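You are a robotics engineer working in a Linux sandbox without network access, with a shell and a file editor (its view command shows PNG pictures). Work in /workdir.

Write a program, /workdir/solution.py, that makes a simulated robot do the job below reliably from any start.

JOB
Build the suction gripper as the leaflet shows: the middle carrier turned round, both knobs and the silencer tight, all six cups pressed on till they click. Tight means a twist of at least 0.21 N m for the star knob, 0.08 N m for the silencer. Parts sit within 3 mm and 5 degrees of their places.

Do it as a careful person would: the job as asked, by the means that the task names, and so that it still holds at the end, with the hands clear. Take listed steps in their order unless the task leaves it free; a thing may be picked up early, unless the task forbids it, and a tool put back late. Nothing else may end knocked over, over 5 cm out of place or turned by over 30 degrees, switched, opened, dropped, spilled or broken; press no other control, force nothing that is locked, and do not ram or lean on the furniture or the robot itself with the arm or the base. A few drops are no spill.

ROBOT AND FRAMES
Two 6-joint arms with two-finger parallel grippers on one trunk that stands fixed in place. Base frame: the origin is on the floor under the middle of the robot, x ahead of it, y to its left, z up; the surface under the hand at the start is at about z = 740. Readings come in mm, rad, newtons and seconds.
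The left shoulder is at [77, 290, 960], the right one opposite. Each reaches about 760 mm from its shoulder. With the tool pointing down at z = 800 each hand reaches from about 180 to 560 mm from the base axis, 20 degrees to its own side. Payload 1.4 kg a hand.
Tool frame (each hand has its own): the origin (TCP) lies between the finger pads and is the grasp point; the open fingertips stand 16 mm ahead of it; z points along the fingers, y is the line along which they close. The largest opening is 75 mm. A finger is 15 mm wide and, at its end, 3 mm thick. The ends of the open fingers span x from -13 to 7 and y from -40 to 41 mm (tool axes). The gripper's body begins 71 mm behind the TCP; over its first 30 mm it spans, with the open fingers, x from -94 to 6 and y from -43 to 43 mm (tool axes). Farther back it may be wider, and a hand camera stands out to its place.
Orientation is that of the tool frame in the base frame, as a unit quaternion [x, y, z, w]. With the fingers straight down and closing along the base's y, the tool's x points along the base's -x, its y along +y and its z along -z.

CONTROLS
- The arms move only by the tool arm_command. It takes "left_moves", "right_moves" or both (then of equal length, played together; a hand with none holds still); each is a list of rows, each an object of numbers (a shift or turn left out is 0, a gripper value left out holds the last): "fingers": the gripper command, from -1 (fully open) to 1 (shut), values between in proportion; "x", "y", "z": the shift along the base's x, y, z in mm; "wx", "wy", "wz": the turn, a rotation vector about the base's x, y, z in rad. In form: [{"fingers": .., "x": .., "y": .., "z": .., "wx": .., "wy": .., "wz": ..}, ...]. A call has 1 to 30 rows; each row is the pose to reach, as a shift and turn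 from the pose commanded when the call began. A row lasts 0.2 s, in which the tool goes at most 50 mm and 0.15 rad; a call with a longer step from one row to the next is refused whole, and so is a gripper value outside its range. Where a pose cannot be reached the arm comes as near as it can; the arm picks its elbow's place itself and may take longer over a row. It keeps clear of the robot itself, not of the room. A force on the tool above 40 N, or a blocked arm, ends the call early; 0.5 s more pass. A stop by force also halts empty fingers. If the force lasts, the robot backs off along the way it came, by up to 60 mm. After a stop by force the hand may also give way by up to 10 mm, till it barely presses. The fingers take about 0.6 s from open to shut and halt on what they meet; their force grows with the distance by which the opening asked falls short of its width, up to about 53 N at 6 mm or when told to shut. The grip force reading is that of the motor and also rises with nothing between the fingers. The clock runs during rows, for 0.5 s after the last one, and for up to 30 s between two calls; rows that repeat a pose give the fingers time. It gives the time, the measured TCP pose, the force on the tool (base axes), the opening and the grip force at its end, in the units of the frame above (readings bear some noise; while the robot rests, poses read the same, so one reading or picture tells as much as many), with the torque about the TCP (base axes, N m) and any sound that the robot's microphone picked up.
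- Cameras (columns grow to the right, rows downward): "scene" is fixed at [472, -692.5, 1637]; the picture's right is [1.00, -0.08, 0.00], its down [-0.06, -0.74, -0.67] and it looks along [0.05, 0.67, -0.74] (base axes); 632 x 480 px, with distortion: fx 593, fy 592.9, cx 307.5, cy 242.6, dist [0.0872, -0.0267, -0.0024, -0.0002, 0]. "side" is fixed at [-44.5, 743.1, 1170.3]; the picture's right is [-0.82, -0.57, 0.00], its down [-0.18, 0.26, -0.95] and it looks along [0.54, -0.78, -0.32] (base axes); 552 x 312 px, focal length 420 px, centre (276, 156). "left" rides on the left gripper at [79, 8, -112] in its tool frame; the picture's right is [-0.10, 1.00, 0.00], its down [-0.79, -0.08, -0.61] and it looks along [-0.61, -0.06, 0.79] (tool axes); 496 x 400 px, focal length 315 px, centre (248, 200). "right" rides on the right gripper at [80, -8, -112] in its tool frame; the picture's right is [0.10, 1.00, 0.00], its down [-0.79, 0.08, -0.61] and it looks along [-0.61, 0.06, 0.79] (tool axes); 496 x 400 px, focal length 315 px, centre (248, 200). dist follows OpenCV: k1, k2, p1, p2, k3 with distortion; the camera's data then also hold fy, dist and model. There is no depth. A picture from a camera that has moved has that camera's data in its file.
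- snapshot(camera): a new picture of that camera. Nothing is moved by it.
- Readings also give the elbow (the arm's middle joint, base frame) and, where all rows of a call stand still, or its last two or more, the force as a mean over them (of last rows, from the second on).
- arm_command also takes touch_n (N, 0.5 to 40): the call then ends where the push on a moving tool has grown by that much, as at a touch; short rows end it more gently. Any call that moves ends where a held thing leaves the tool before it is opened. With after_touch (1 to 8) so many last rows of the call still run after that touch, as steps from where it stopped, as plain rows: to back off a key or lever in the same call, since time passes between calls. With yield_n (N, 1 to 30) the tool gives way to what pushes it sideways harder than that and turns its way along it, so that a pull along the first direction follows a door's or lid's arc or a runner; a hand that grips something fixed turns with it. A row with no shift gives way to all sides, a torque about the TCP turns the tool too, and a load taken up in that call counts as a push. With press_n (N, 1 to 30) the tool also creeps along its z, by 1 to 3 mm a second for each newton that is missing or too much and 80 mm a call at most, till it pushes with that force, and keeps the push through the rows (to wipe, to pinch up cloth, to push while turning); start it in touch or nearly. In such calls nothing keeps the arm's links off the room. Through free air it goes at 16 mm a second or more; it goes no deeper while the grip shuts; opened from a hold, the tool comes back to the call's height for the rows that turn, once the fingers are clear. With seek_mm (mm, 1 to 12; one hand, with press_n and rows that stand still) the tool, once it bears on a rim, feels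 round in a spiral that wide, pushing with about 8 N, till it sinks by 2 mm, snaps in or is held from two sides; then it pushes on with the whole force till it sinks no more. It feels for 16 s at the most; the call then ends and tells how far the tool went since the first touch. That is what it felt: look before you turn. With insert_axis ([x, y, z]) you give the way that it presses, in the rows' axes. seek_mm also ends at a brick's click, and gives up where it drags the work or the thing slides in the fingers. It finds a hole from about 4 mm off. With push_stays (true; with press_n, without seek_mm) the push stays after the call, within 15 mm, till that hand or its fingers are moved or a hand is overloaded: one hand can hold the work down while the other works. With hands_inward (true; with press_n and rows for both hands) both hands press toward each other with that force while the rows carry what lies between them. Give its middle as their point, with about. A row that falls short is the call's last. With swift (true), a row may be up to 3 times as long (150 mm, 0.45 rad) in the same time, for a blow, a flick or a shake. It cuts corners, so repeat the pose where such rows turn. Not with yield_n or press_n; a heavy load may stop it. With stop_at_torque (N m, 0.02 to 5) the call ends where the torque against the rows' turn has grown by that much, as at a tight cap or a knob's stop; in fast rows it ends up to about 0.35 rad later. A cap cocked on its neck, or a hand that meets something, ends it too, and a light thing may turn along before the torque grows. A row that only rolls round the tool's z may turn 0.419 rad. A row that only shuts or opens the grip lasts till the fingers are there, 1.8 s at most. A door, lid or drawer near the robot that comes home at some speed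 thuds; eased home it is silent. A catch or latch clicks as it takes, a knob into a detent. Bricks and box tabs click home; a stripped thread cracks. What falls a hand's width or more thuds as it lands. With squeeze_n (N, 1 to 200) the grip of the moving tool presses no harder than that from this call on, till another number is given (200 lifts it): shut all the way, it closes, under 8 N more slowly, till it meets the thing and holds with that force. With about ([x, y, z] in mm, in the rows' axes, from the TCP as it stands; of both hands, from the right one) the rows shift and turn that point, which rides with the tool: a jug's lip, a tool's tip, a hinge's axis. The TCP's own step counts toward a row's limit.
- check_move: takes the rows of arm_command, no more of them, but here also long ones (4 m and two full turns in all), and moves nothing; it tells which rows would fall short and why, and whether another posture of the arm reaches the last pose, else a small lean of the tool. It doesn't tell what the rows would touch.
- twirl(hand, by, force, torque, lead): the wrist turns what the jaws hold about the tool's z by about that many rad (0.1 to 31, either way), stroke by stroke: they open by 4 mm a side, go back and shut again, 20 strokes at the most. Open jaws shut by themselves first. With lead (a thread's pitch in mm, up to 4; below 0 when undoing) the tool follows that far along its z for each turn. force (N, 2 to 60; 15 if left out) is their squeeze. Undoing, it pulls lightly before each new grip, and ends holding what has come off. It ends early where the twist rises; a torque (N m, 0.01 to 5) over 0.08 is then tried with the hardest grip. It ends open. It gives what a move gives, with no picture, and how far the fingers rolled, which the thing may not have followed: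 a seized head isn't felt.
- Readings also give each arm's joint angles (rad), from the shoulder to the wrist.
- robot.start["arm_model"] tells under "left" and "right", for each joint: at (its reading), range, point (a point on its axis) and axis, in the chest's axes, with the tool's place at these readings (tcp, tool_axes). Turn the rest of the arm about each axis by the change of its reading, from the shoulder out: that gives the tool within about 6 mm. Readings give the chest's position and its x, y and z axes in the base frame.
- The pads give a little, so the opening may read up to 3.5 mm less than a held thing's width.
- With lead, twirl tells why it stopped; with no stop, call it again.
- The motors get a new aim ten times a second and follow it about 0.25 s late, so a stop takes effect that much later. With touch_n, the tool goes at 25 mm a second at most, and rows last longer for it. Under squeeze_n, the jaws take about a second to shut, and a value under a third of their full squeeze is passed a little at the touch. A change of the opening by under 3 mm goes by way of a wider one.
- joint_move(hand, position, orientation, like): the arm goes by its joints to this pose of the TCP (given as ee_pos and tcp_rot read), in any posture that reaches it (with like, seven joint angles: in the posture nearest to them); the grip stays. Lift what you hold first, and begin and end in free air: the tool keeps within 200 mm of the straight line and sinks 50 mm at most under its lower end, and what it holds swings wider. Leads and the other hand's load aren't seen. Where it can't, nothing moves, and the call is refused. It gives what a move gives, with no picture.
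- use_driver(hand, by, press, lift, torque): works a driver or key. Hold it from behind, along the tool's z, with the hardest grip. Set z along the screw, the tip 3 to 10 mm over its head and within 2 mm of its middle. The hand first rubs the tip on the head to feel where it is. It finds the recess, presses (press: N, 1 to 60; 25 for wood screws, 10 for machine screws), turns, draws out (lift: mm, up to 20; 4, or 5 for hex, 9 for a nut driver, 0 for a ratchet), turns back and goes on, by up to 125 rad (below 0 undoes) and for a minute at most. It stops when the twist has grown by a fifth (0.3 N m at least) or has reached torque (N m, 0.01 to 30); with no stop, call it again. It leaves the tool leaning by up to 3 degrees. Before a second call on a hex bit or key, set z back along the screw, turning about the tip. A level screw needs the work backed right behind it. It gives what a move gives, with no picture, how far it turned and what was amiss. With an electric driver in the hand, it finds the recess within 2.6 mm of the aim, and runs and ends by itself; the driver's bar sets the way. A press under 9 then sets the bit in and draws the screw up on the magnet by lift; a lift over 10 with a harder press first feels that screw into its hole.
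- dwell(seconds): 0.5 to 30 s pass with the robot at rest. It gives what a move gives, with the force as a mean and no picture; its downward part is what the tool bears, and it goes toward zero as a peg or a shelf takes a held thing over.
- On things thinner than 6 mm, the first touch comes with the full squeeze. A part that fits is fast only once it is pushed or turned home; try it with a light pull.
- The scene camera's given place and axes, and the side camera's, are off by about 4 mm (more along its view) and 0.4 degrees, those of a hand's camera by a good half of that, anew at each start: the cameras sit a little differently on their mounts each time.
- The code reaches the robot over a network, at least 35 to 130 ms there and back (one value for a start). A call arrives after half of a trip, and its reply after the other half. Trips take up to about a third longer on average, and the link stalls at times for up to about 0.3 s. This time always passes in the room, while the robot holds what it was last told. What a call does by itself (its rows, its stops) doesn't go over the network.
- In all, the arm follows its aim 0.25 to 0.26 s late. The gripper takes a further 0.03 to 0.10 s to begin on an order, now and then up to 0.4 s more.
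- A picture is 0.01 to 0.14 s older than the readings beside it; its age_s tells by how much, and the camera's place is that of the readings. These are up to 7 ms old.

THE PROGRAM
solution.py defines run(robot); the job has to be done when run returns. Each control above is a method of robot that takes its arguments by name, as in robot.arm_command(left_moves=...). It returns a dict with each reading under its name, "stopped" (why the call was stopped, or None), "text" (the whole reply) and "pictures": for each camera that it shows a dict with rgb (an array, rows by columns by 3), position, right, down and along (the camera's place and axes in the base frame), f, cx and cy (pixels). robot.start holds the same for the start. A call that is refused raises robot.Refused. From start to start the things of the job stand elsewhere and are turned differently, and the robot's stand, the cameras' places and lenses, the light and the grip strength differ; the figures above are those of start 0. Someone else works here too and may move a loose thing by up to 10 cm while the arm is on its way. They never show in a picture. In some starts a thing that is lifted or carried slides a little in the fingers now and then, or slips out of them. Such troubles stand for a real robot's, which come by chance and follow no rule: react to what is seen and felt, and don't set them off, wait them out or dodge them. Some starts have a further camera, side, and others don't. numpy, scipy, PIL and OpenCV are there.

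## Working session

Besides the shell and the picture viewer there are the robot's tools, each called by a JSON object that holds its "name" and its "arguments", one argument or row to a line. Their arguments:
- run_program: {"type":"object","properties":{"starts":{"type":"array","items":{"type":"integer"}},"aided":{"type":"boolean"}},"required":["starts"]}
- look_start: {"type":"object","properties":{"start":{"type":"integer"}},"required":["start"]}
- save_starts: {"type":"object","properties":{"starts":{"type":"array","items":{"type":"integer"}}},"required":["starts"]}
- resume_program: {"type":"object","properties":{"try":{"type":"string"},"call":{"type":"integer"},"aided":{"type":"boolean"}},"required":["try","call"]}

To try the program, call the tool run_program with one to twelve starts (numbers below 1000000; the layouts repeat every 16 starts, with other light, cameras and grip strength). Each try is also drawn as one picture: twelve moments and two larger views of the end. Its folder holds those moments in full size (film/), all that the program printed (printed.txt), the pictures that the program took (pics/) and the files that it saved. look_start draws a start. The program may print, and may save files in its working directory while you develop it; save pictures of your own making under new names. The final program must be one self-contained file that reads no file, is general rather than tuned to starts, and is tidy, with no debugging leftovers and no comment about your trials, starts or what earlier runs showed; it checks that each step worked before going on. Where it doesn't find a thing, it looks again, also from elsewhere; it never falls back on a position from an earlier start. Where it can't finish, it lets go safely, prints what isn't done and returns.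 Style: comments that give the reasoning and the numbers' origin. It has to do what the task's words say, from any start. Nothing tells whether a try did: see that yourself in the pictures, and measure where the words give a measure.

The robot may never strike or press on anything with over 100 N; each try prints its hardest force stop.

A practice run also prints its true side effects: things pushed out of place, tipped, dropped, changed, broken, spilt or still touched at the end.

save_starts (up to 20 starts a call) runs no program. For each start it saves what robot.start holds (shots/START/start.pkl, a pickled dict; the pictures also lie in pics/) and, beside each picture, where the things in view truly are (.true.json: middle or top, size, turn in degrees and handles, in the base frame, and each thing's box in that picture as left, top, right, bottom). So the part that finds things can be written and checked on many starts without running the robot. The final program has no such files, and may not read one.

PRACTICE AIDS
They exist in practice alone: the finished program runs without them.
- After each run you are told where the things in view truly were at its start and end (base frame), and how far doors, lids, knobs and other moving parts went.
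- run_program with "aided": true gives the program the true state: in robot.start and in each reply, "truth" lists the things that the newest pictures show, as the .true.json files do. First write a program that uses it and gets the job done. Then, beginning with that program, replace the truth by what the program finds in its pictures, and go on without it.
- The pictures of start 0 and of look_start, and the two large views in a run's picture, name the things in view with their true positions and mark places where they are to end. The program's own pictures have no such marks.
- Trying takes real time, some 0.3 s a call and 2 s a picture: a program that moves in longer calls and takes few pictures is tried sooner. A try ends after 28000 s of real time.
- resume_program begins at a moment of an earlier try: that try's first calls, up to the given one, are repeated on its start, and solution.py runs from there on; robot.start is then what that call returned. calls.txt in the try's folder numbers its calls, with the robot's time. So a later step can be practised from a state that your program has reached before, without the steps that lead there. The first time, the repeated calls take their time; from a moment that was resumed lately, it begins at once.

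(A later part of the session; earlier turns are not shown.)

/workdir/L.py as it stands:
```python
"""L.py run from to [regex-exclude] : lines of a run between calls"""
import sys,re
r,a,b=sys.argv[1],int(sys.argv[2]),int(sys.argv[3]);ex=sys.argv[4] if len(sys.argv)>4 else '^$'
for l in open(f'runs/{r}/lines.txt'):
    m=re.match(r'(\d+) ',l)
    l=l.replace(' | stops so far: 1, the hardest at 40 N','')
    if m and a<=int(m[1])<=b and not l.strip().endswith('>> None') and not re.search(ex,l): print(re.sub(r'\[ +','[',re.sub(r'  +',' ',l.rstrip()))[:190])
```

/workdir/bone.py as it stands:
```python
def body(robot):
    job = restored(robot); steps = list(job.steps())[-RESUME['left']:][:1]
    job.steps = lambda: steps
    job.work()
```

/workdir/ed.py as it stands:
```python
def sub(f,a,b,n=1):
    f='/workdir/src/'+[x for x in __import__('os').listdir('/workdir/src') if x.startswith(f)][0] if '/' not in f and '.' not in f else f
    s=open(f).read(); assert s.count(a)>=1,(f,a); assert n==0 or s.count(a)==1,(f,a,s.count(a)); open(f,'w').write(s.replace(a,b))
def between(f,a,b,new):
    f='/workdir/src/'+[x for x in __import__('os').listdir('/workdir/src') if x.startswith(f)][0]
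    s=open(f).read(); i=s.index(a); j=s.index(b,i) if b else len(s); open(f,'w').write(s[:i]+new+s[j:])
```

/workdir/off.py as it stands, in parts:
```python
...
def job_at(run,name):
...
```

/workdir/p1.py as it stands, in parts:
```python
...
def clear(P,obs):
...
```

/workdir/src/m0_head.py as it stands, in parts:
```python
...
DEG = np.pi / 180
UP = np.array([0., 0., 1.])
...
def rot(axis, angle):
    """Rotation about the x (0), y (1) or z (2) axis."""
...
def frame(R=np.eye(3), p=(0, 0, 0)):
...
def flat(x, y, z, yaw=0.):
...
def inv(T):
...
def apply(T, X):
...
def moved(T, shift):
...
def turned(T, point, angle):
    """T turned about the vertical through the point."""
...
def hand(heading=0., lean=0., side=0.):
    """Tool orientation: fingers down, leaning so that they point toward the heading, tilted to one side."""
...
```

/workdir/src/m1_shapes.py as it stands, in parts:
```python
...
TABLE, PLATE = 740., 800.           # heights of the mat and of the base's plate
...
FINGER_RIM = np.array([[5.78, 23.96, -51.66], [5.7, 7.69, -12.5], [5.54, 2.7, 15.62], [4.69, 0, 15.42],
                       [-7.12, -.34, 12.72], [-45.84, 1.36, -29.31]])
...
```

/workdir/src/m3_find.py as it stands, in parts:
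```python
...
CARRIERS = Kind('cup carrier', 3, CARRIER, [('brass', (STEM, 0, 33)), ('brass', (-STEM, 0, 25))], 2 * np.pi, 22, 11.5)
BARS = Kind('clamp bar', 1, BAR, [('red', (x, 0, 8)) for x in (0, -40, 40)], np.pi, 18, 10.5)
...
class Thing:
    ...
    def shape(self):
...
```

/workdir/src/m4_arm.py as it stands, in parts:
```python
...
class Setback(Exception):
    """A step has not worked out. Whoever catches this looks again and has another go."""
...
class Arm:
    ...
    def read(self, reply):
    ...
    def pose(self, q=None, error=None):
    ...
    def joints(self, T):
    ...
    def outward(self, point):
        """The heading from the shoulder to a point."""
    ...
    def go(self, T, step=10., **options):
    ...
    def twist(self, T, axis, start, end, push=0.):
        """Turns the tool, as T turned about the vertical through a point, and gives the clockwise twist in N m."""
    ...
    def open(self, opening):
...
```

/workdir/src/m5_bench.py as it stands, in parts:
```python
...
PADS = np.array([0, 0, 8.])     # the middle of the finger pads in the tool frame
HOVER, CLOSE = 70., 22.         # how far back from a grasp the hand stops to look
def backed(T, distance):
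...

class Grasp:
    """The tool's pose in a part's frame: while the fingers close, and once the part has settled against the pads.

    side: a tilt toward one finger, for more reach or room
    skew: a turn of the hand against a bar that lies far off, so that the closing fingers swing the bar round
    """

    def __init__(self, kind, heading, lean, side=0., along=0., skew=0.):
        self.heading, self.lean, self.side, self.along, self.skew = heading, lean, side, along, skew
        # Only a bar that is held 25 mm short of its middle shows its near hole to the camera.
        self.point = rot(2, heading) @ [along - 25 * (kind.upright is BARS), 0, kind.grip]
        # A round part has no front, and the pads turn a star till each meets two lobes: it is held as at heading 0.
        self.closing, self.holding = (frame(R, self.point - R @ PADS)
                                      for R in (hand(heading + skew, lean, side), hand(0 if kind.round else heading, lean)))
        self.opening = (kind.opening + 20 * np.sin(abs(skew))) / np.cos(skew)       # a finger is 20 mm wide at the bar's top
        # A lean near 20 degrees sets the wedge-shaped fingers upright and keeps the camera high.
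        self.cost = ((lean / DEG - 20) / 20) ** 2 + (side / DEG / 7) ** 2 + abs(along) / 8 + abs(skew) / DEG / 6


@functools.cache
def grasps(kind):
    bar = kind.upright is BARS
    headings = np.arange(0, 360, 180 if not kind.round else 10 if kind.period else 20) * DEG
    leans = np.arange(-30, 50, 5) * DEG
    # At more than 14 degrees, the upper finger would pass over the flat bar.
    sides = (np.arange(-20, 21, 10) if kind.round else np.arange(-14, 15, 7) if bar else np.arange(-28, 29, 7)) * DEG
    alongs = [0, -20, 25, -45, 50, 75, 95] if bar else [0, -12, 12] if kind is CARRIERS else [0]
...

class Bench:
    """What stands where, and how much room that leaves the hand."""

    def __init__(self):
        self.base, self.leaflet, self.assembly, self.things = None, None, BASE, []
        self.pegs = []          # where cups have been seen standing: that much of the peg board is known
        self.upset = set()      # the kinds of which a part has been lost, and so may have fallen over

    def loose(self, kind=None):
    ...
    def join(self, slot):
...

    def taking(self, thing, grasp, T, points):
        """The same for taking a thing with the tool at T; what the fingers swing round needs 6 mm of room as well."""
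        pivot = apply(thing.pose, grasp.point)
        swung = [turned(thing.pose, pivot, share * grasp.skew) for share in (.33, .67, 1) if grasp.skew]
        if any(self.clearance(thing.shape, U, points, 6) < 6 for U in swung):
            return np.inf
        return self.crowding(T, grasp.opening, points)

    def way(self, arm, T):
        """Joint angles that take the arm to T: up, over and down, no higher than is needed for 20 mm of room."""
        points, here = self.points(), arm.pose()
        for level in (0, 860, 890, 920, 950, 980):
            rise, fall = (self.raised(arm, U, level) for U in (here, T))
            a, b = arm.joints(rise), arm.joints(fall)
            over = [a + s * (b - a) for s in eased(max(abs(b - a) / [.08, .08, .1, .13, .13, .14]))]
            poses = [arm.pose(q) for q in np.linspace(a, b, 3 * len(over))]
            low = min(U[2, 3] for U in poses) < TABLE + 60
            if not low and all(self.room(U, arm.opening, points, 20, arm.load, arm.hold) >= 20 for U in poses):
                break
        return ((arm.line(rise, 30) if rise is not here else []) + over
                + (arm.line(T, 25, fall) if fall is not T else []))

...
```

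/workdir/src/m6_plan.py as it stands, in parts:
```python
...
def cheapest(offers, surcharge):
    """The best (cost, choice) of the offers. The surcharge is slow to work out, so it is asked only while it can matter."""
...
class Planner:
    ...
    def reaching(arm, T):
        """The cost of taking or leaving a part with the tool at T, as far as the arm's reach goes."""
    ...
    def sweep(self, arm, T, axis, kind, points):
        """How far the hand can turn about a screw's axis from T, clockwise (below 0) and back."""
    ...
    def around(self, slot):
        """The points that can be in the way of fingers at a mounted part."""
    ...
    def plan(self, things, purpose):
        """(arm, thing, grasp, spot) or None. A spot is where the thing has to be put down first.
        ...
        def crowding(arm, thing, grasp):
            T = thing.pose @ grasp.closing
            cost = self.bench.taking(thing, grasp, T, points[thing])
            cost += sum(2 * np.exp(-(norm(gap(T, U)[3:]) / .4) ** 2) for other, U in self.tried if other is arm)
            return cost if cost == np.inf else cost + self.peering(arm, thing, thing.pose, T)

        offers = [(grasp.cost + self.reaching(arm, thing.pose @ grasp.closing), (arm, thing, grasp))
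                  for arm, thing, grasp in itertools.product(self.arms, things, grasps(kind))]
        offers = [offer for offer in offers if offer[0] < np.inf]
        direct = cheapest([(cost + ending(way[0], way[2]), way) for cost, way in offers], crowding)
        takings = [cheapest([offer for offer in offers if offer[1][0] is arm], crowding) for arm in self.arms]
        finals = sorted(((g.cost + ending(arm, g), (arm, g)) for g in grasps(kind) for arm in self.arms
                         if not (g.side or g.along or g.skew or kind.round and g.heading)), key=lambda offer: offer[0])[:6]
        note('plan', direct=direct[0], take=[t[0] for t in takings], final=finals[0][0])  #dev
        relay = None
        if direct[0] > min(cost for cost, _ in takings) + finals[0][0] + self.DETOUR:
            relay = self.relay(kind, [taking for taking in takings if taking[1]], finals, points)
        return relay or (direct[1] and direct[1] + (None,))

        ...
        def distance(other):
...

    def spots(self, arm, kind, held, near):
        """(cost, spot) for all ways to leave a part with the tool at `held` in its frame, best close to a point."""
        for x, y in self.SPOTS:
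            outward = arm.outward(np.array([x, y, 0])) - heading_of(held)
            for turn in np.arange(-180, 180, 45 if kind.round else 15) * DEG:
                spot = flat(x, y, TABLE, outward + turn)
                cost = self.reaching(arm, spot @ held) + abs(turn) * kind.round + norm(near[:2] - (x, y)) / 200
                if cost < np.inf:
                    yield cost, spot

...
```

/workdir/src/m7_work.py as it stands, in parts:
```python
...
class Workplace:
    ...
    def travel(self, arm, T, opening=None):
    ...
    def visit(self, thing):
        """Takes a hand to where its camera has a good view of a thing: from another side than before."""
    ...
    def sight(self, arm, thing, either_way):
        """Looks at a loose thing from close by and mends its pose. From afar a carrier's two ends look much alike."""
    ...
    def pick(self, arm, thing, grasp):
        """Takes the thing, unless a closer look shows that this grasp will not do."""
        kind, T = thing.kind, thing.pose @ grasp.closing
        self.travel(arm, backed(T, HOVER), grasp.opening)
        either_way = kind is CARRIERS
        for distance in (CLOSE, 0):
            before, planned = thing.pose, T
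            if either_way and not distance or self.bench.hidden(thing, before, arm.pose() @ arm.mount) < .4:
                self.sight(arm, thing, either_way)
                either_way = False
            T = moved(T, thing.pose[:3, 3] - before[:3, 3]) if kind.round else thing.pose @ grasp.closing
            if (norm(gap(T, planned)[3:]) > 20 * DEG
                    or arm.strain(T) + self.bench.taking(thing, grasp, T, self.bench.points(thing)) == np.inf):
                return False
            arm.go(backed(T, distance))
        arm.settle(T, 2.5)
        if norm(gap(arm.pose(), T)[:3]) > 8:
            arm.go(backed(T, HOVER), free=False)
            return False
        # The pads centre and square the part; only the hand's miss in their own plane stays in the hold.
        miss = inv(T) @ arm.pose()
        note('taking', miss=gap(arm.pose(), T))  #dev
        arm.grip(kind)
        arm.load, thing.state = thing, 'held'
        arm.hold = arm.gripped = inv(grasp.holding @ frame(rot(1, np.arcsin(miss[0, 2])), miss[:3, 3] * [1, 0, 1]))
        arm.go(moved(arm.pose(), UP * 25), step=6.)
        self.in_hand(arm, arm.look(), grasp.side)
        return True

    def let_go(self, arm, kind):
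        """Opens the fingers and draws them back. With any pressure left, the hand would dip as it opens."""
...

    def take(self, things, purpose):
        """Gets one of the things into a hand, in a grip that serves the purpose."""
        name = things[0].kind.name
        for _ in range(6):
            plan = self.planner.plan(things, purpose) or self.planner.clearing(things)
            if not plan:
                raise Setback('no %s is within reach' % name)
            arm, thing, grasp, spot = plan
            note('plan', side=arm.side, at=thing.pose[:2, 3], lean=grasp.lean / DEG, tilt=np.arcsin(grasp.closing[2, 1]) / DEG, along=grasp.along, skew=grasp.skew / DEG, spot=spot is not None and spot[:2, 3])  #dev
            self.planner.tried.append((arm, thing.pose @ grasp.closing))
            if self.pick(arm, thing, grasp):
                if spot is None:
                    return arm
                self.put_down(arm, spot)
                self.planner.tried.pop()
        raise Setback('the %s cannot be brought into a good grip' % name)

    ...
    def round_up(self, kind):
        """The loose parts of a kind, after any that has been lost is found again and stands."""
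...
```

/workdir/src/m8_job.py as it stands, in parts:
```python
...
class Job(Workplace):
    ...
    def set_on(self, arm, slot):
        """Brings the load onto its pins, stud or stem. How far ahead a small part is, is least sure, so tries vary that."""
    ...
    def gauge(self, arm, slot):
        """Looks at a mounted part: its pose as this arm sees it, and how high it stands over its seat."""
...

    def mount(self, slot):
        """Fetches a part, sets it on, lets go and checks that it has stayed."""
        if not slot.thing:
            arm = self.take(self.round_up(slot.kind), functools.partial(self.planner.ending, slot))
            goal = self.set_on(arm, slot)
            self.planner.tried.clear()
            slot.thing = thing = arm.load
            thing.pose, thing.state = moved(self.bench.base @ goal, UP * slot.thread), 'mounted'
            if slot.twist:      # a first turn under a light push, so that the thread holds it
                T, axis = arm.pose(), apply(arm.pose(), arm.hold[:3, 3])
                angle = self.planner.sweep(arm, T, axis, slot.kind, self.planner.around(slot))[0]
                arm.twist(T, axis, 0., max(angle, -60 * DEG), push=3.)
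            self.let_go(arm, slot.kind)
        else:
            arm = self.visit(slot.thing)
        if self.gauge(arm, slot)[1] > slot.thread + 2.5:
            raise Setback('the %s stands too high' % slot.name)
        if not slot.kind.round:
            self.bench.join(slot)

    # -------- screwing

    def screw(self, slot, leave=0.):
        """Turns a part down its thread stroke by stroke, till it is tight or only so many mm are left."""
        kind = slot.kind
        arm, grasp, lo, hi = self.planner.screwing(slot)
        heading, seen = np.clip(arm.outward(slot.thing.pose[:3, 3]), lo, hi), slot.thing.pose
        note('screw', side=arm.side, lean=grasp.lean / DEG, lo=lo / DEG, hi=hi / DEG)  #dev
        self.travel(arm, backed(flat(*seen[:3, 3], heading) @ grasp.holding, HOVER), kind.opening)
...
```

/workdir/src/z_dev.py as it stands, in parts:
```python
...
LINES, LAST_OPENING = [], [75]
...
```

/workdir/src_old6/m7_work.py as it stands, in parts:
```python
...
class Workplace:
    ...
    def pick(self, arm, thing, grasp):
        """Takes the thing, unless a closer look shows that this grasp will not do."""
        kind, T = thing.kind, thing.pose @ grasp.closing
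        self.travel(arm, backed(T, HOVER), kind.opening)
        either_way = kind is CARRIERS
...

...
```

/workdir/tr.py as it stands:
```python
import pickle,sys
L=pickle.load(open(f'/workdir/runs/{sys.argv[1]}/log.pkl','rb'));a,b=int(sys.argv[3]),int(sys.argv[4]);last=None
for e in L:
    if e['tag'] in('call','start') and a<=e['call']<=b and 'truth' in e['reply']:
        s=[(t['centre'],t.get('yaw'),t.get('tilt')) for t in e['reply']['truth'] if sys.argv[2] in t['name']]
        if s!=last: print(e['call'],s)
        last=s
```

```bash
cd /workdir; python3 L.py 023_start204 138 170 'survey|base' | cut -c1-170; python3 tr.py 023_start204 "clamp bar" 120 215 | head -8; python3 pl.py 023_start204 141 146 | cut -c1-200
```

```text
138 inspect (0.96 535 0.94) at=[693.1 234.9 747.5] all=up:0.88 F2:0.49
138 inspect (0.94 506 0.84) at=[693. 237.8 747.4] all=up:0.88 F2:0.49
138 inspect (0.94 391 0.85) at=[693.2 236.6 747.4] all=up:0.88 F2:0.49
138 plan direct=inf take=[21.3 inf] final=0.74
138 plan side=left at=[693.3 234.9] lean=45.00 tilt=0.00 along=75 skew=50.00 spot=[490. 240.]
140 sight (0.99 596 0.94) gap=[-0.4 3.1 0.3 0. 0.5 0. ]
142 sight (0.98 785 0.92) gap=[0.2 -1.6 0.9 -0.4 0.1 -0.9]
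143 taking miss=[0.6 0.9 1.2 -0.1 0.3 0. ]
144 grip width=0.00 force=42.30
144 SETBACK why=the fingers have missed the clamp bar
149 plan direct=3.65 take=[2.4 inf] final=0.74
149 plan side=left at=[654.9 214.3] lean=30.00 tilt=7.00 along=0 skew=0.00 spot=False
151 sight (0.94 263 0.92) gap=[0.4 -3. 1.8 0.4 0.2 -0.1]
153 sight (0.93 315 0.91) gap=[1.1 -0.5 0.2 -0.2 -0.1 0.1]
154 taking miss=[-0.7 0.7 1.2 -0.1 0.1 -0.1]
155 grip width=17.00 force=55.80
157 in hand (0.91 251 0.89) (0.91 251 0.89) slid=False gap=[-0.7 0.5 -1.7 -1. 2.1 -0.3]
158 == above clamp bar (55 s, clock 337)
159 in hand (0.90 246 0.87) (0.91 248 0.88) slid=False gap=[-0.1 -0. -0.1 0.1 -0.2 0. ]
159 off off=[-2.2 7.1 36.9 0.6 0.4 0.4] height=36.92
161 in hand (0.94 257 0.91) (0.95 259 0.92) slid=False gap=[0. -0.1 -0.1 -0. -0.1 0. ]
161 off off=[1.6 2.1 33.2 0.2 -0.6 0.1] height=33.21
167 dipped miss=[1.1 0.6 -3.5 0.4 0.6 0.1]
168 lowered miss=[0.6 -1. -0.4 0.1 0. -0. ]
170 in hand (0.84 230 0.77) (0.84 230 0.77) slid=False gap=[0.1 0.1 0. -0. -0.3 0. ]
170 off off=[0.6 -0.9 0.1 0.1 -0.2 0. ] height=0.07
124 [([619.0, 300.0, 746.0], -90.0, 0)]
126 [([693.0, 239.0, 746.0], -95.0, 0)]
144 [([657.0, 215.0, 746.0], -52.0, 0)]
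147 [([657.0, 215.0, 746.0], -53.0, 0)]
155 [([659.0, 216.0, 747.0], -53.0, 4)]
156 [([653.0, 216.0, 758.0], -53.0, 3)]
157 [([653.0, 216.0, 759.0], -53.0, 3)]
158 [([498.0, 37.0, 859.0], -90.0, 1)]
141 left 7 last [ 25.4  -22.66 -28.9    0.     0.01   0.01] f None pos [674.1, 203.4, 770.7] J [0.066, 1.197, 0.0, 0.934, 0.34, 1.11, -0.492] F [-7.3, 0.4, 1.7] w 74.6
    aim [-0.073  1.217  0.678 -2.539 -0.449 -0.483] q [-0.067  1.196  0.697 -2.565 -0.46  -0.492]
    end [-0.07   1.199  0.689 -2.55  -0.457 -0.49 ] True
143 left 8 last [  8.15 -15.22 -14.15  -0.02   0.01  -0.03] f None pos [683.5, 190.8, 757.1] J [0.084, 1.311, 0.0, 0.754, 0.417, 1.107, -0.485] F [-8.1, 0.8, 1.8] w 74.6
    aim [-0.09   1.321  0.526 -2.493 -0.471 -0.479] q [-0.085  1.31   0.516 -2.486 -0.465 -0.484]
    end [-0.087  1.303  0.537 -2.504 -0.463 -0.486] True
144 left 4 last [0. 0. 0. 0. 0. 0.] f 1.0 pos [689.5, 186.3, 766.5] J [0.086, 1.307, 0.0, 0.745, 0.398, 1.086, -0.485] F [0.8, 1.0, 1.0] w 0.0
    aim [-0.089  1.325  0.511 -2.481 -0.472 -0.478] q [-0.085  1.304  0.51  -2.506 -0.487 -0.486]
145 left 5 last [ 9.7  -0.69 16.75 -0.01 -0.05 -0.01] f None pos [689.3, 186.8, 767.5] J [0.086, 1.307, 0.0, 0.74, 0.407, 1.084, -0.487] F [-4.9, 0.2, 0.9] w 0.0
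    aim [-0.085  1.304  0.51  -2.506 -0.487 -0.486] q [-0.085  1.306  0.499 -2.493 -0.487 -0.487]
146 left 4 last [0. 0. 0. 0. 0. 0.] f 0.6266666666666667 pos [690.6, 186.8, 767.8] J [0.086, 1.306, 0.0, 0.742, 0.4, 1.087, -0.487] F [0.4, 0.2, 0.2] w 14.2
    aim [-0.085  1.304  0.51  -2.506 -0.487 -0.486] q [-0.085  1.305  0.505 -2.505 -0.484 -0.485]
```

```bash
cd /workdir; cat > /tmp/e.py <<'E'
from ed import *
between('m5','class Grasp:','class Bench:','''class Grasp:
    """The tool's pose in a part's frame: while the fingers close, and once the part has settled against the pads."""

    def __init__(self, kind, heading, lean, side=0., along=0.):
        self.heading, self.lean, self.side, self.along = heading, lean, side, along
        # Only a bar that is held 25 mm short of its middle shows its near hole to the camera.
        point = rot(2, heading) @ [along - 25 * (kind.upright is BARS), 0, kind.grip]
        # A round part has no front, and the pads turn a star till each meets two lobes: it is held as at heading 0.
        self.closing, self.holding = (frame(R, point - R @ PADS)
                                      for R in (hand(heading, lean, side), hand(0 if kind.round else heading, lean)))
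        # A lean near 20 degrees sets the wedge-shaped fingers upright and keeps the camera high.
        self.cost = ((lean / DEG - 20) / 20) ** 2 + (side / DEG / 7) ** 2 + abs(along) / 8


@functools.cache
def grasps(kind):
    bar = kind.upright is BARS
    headings = np.arange(0, 360, 180 if not kind.round else 10 if kind.period else 20) * DEG
    leans = np.arange(-30, 50, 5) * DEG
    # Tilted to the side by more than 14 degrees, the upper finger would pass over the flat bar.
    sides = (np.arange(-20, 21, 10) if kind.round else np.arange(-14, 15, 7) if bar else np.arange(-28, 29, 7)) * DEG
    alongs = [0, -20, 25, -45, 50, 75, 95] if bar else [0, -12, 12] if kind is CARRIERS else [0]
    return sorted((Grasp(kind, *way) for way in itertools.product(headings, leans, sides, alongs)), key=lambda g: g.cost)


''')
between('m5','    def taking(','    def way(','')
sub('m6',"cost = self.bench.taking(thing, grasp, T, points[thing])","cost = self.bench.crowding(T, kind.opening, points[thing])")
sub('m6',"g.along or g.skew or","g.along or")
sub('m7',"backed(T, HOVER), grasp.opening)","backed(T, HOVER), kind.opening)")
sub('m7',"self.bench.taking(thing, grasp, T, self.bench.points(thing))","self.bench.crowding(T, kind.opening, self.bench.points(thing))")
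sub('m7'," skew=grasp.skew / DEG,","")
sub('m6',"    def spots(self, arm",'''    def hooking(self, bar):
        """(arm, tool pose, pull) to draw a bar in, best by an end, with the shut fingers set 20 mm behind it; or None."""
        points, offers = self.bench.points(bar), []
        for arm, along, lean in itertools.product(self.arms, range(-80, 81, 40), (25, 35, 45)):
            at = apply(bar.pose, [along, 0, 0])
            away = bar.pose[:3, 1] * np.sign(bar.pose[:3, 1] @ (at - arm.links.foot))
            R = hand(arm.outward(at), lean * DEG)
            T = frame(R, at + 29 * away + 3 * UP - R @ FINGER_RIM[3])
            offers.append((self.reaching(arm, T) - abs(along) / 40 + lean / 20, (arm, T, -75 * away)))

        def crowding(_, T, pull):
            return (self.bench.crowding(T, 0, points) + self.bench.crowding(moved(T, pull), 0, points)
                    + 10 - bar.shape.distance(apply(inv(moved(bar.pose, pull / 2)), points), 10))

        return cheapest(offers, crowding)[1]

    def spots(self, arm''')
sub('m7',"    def take(self, things",'''    def draw_in(self, bar):
        """A hand reaches 80 mm farther straight ahead than sideways, which a bar that lies across would need."""
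        choice = self.planner.hooking(bar)
        if choice:
            (arm, T, pull), before = choice, bar.pose
            self.travel(arm, backed(T, HOVER), 0)
            self.sight(arm, bar, False)
            T = moved(T, bar.pose[:3, 3] - before[:3, 3])
            arm.go(T)
            arm.go(moved(T, pull), step=5., free=False)
            arm.go(backed(moved(arm.pose(), -pull / 10), 45))

    def take(self, things''')
sub('m7',"""            if not plan:
                raise Setback('no %s is within reach' % name)
""","""            if not plan:
                if things[0].kind.upright is BARS:
                    self.draw_in(things[0])
                raise Setback('no %s is within reach' % name)
""")
E
PYTHONPATH=. python3 /tmp/e.py; cat > /tmp/t.py <<'E'
exec(open('off.py').read())
j=job_at('020_start204','fit the clamp bar');slot=j.slots[3];bar=j.bench.loose(BARS)[0]
for x,y,a in ((619,300,-90),(692,236,-93),(714,235,-102),(720,330,-90),(700,150,-80),(690,100,-90),(740,300,-90),(700,180,-110)):
    bar.pose=flat(x,y,TABLE,a*DEG);t=time.time()
    p=j.planner.plan([bar],functools.partial(j.planner.ending,slot));h=j.planner.hooking(bar)
    print(x,y,a,LINES[-1],h and (h[0].side,h[1][:3,3],np.arccos(-h[1][2,2])/DEG,h[2],h[0].joints(h[1])[2]),'%.1f s'%(time.time()-t))
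E
OMP_NUM_THREADS=1 timeout 570 python3 /tmp/t.py;  python3 build.py dev bone.py 020_start204 "fit the clamp bar"
```

```text
619 300 -90 123 plan  direct=4.83 take=[4.1 inf] final=0.74 ('left', array([643. , 379.3, 758.3]), np.float64(35.0), array([-75.,  -0.,  -0.]), np.float64(0.8664237636132363)) 0.8 s
692 236 -93 123 plan  direct=inf take=[inf inf] final=0.74 ('left', array([717.6, 314.2, 757.2]), np.float64(45.0), array([-74.9,   3.9,  -0. ]), np.float64(0.5145327275114562)) 0.4 s
714 235 -102 123 plan  direct=inf take=[inf inf] final=0.74 None 0.3 s
720 330 -90 123 plan  direct=inf take=[inf inf] final=0.74 None 0.4 s
700 150 -80 123 plan  direct=inf take=[inf inf] final=0.74 ('left', array([707.1, 234.7, 757.2]), np.float64(45.0), array([-73.9, -13. ,  -0. ]), np.float64(0.6135138289452097)) 0.4 s
690 100 -90 123 plan  direct=inf take=[inf inf] final=0.74 ('left', array([711.5, 181.4, 757.2]), np.float64(45.0), array([-75.,  -0.,  -0.]), np.float64(0.4464711138312579)) 0.4 s
740 300 -90 123 plan  direct=inf take=[inf inf] final=0.74 None 0.4 s
700 180 -110 123 plan  direct=inf take=[inf inf] final=0.74 None 0.4 s
resume 020_start204 call 123
```

{"name": "resume_program", "arguments": {
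  "try": "020_start204",
  "call": 123,
  "aided": true
}}

```text
start 204: the program ran to its end; ended at 393 s after 66 calls; force stops 0; side effects: none; picture: runs/024_start204/film.png
truly, at the start (base frame, mm): cup carrier middle [372.0, 85.0, 766.0], turned 15.0 degrees; cup carrier middle [515.0, 249.0, 766.0], turned -31.0 degrees; cup carrier middle [409.0, 351.0, 766.0], turned 21.0 degrees; clamp bar middle [619.0, 300.0, 746.0], turned -90.0 degrees; large suction cup middle [473.0, -133.0, 762.0], turned -82.0 degrees; small suction cup middle [426.0, -140.0, 759.0], turned -82.0 degrees; large suction cup middle [480.0, -178.0, 762.0], turned -82.0 degrees; small suction cup middle [433.0, -185.0, 759.0], turned -82.0 degrees; large suction cup middle [487.0, -222.0, 762.0], turned -82.0 degrees; small suction cup middle [439.0, -229.0, 759.0], turned -82.0 degrees; star knob middle [548.0, -168.0, 751.0], turned -80.0 degrees; star knob middle [632.0, -82.0, 751.0], turned -104.0 degrees; silencer middle [640.0, -255.0, 762.0], turned -75.0 degrees; peg board middle [456.0, -181.0, 748.0], turned -82.0 degrees
truly, at the end (base frame, mm): cup carrier middle [500.0, 30.0, 826.0], turned -180.0 degrees; cup carrier middle [500.0, -21.0, 826.0], turned 0.0 degrees; cup carrier middle [500.0, 80.0, 826.0], turned 0.0 degrees; clamp bar middle [500.0, 29.0, 822.0], turned -90.0 degrees; large suction cup middle [473.0, -133.0, 762.0], turned -82.0 degrees; small suction cup middle [426.0, -140.0, 759.0], turned -82.0 degrees; large suction cup middle [480.0, -178.0, 762.0], turned -82.0 degrees; small suction cup middle [433.0, -185.0, 759.0], turned -82.0 degrees; large suction cup middle [487.0, -222.0, 762.0], turned -82.0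 degrees; small suction cup middle [439.0, -229.0, 759.0], turned -82.0 degrees; star knob middle [548.0, -168.0, 751.0], turned -80.0 degrees; star knob middle [632.0, -82.0, 751.0], turned -104.0 degrees; silencer middle [640.0, -255.0, 762.0], turned -75.0 degrees; peg board middle [456.0, -181.0, 748.0], turned -82.0 degrees
Setback: the clamp bar is not where it was.
Setback: no clamp bar is within reach.
The suction gripper is built.
calls 189 real 102 s
```

```bash
cd /workdir; python3 L.py 024_start204 138 175 'survey|base' | cut -c1-170; python3 tr.py 024_start204 "clamp bar" 120 215 | head -8; python3 pl.py 024_start204 141 144 | cut -c1-200
```

```text
138 inspect (0.96 544 0.96) at=[693. 235.2 747.3] all=up:0.90 F2:0.51
138 inspect (0.93 487 0.83) at=[692.8 238.1 747.5] all=up:0.90 F2:0.51
138 inspect (0.95 456 0.90) at=[693.2 236.3 746.9] all=up:0.90 F2:0.51
138 plan direct=inf take=[inf inf] final=0.74
140 sight (0.98 478 0.97) gap=[0.7 4.2 -0.2 -0.1 0.1 -0.2]
143 SETBACK why=no clamp bar is within reach
148 plan direct=10.17 take=[8.4 inf] final=0.74
148 plan side=left at=[668.7 238.4] lean=35.00 tilt=14.00 along=0 spot=False
150 sight (0.80 296 0.61) gap=[1.5 -3.5 1.4 0.3 -0.4 -0.1]
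152 sight (0.94 324 0.82) gap=[0.6 -0.2 1. -0.2 0.6 0.2]
155 taking miss=[1.7 1.6 2.7 -0.2 -0.4 0.3]
156 grip width=17.00 force=56.00
158 in hand (0.91 309 0.85) (0.91 309 0.85) slid=False gap=[0.3 -0.9 0.2 0.4 -1.5 -0.1]
159 == above clamp bar (60 s, clock 341)
160 in hand (0.85 288 0.83) (0.85 287 0.83) slid=False gap=[-0. 0.1 0. -0. 0.1 0.1]
160 off off=[-0.4 2.9 37.7 0.7 0.3 0.5] height=37.72
162 in hand (0.92 311 0.90) (0.90 305 0.89) slid=False gap=[-0.1 -0.2 -0.1 -0. 0. 0. ]
162 off off=[0.1 0.6 27.2 0.4 -0.2 -0. ] height=27.21
166 dipped miss=[-0.6 0.4 -5.1 0.6 0.3 -0.1]
167 lowered miss=[1.1 0.2 -0.8 -0.3 -0.1 0. ]
169 in hand (0.84 285 0.78) (0.85 287 0.78) slid=False gap=[0.1 0. 0. 0.1 0.1 0.1]
169 off off=[0.4 -1.2 1.9 -0.1 0. -0. ] height=1.88
172 in hand (0.88 296 0.87) (0.89 301 0.88) slid=False gap=[-0. 0.2 0. 0.1 0.3 0. ]
172 off off=[0.8 0.1 32.1 0.1 -0.3 -0.1] height=32.12
124 [([619.0, 300.0, 746.0], -90.0, 0)]
126 [([693.0, 239.0, 746.0], -94.0, 0)]
142 [([671.0, 239.0, 746.0], -76.0, 0)]
156 [([675.0, 240.0, 748.0], -76.0, 16)]
157 [([665.0, 238.0, 757.0], -76.0, 14)]
159 [([500.0, 33.0, 860.0], -90.0, 1)]
161 [([500.0, 31.0, 849.0], -90.0, 1)]
163 [([500.0, 31.0, 850.0], -90.0, 1)]
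141 left 18 last [ 49.9    2.75 -46.4   -0.02  -0.    -0.01] f None pos [722.2, 314.9, 758.7] J [-0.021, 1.342, 0.0, 0.714, 0.291, 1.593, 0.066] F [-9.5, -0.1, 2.6] w 0.1
    aim [ 0.026  1.359  0.464 -2.592  0.013  0.074] q [ 0.021  1.342  0.474 -2.609  0.024  0.067]
    end [ 0.023  1.341  0.475 -2.603  0.021  0.067] True
142 left 22 last [-68.7    5.93  14.73   0.01  -0.03  -0.01] f None pos [657.1, 320.5, 766.4] J [-0.037, 0.997, 0.0, 1.412, -0.096, 1.58, 0.056] F [6.0, 0.1, -1.7] w 0.1
    aim [ 0.039  0.985  1.191 -2.98   0.005  0.05 ] q [ 0.035  0.996  1.173 -2.997  0.011  0.056]
    end [ 0.036  1.003  1.18  -2.969  0.013  0.057] False
143 left 7 last [-16.33  -1.04  41.17   0.    -0.04  -0.  ] f None pos [633.7, 319.7, 796.7] J [-0.037, 0.85, 0.0, 1.564, -0.103, 1.58, 0.054] F [3.5, 0.2, -2.1] w 0.1
    aim [ 0.039  0.825  1.342 -3.014  0.005  0.05 ] q [ 0.036  0.85   1.323 -3.003  0.007  0.053]
    end [ 0.035  0.843  1.331 -3.003  0.011  0.056] True
144 left 2 last [-0.48 -1.19 -8.13 -0.    0.02  0.  ] f None pos [632.4, 318.8, 795.1] J [-0.033, 0.852, 0.0, 1.562, -0.096, 1.581, 0.056] F [-6.1, -0.1, 0.5] w 0.1
    aim [ 0.036  0.85   1.323 -3.003  0.007  0.053] q [ 0.033  0.851  1.324 -2.998  0.012  0.055]
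```

```bash
cd /workdir; cat > /tmp/e.py <<'E'
from ed import *
sub('m7','"""A hand reaches 80 mm farther straight ahead than sideways, which a bar that lies across would need."""','"""Draws in a bar that lies across and too far off: hooking from straight ahead reaches 30 mm farther than gripping."""')
sub('m7',"arm.go(moved(T, pull), step=5., free=False)","arm.go(moved(T, pull - 6 * UP), step=5., free=False)     # the slanting fingers tend to ride up")
between('m8','    def mount(','    # -------- screwing','''    def sits(self, arm, slot):
        """Whether a look shows the mounted part in its place, and no higher than it should be before it is turned."""
        try:
            return self.gauge(arm, slot)[1] < slot.thread + 2.5
        except Setback:
            return False

    def mount(self, slot):
        """Fetches a part, sets it on, lets go and checks that it has stayed.

        After a check that has failed, two looks from elsewhere decide whether the part has to be taken again.
        """
        thing = slot.thing
        if thing and thing.state == 'mounted' and not any(self.sits(self.visit(thing), slot) for _ in range(2)):
            thing.state = 'loose'
        if not thing or thing.state == 'loose':
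            loose = self.round_up(slot.kind)
            arm = self.take([thing] if thing in loose else loose, functools.partial(self.planner.ending, slot))
            slot.thing = None
            goal = self.set_on(arm, slot)
            self.planner.tried.clear()
            slot.thing = thing = arm.load
            thing.pose, thing.state = moved(self.bench.base @ goal, UP * slot.thread), 'mounted'
            if slot.twist:      # a first turn under a light push, so that the thread holds it
                T, axis = arm.pose(), apply(arm.pose(), arm.hold[:3, 3])
                angle = self.planner.sweep(arm, T, axis, slot.kind, self.planner.around(slot))[0]
                arm.twist(T, axis, 0., max(angle, -60 * DEG), push=3.)
            self.let_go(arm, slot.kind)
            if not self.sits(arm, slot):
                raise Setback('the %s is not seen to sit right' % slot.name)
        if not slot.kind.round:
            self.bench.join(slot)

''')
E
PYTHONPATH=. python3 /tmp/e.py; python3 build.py dev
```

```text
(no output)
```

```bash
cd /workdir; sed -i "s/if not thing or thing.state == 'loose':/if not thing or thing.state != 'mounted':/" src/m8_job.py; python3 build.py dev
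```

```text
(no output)
```

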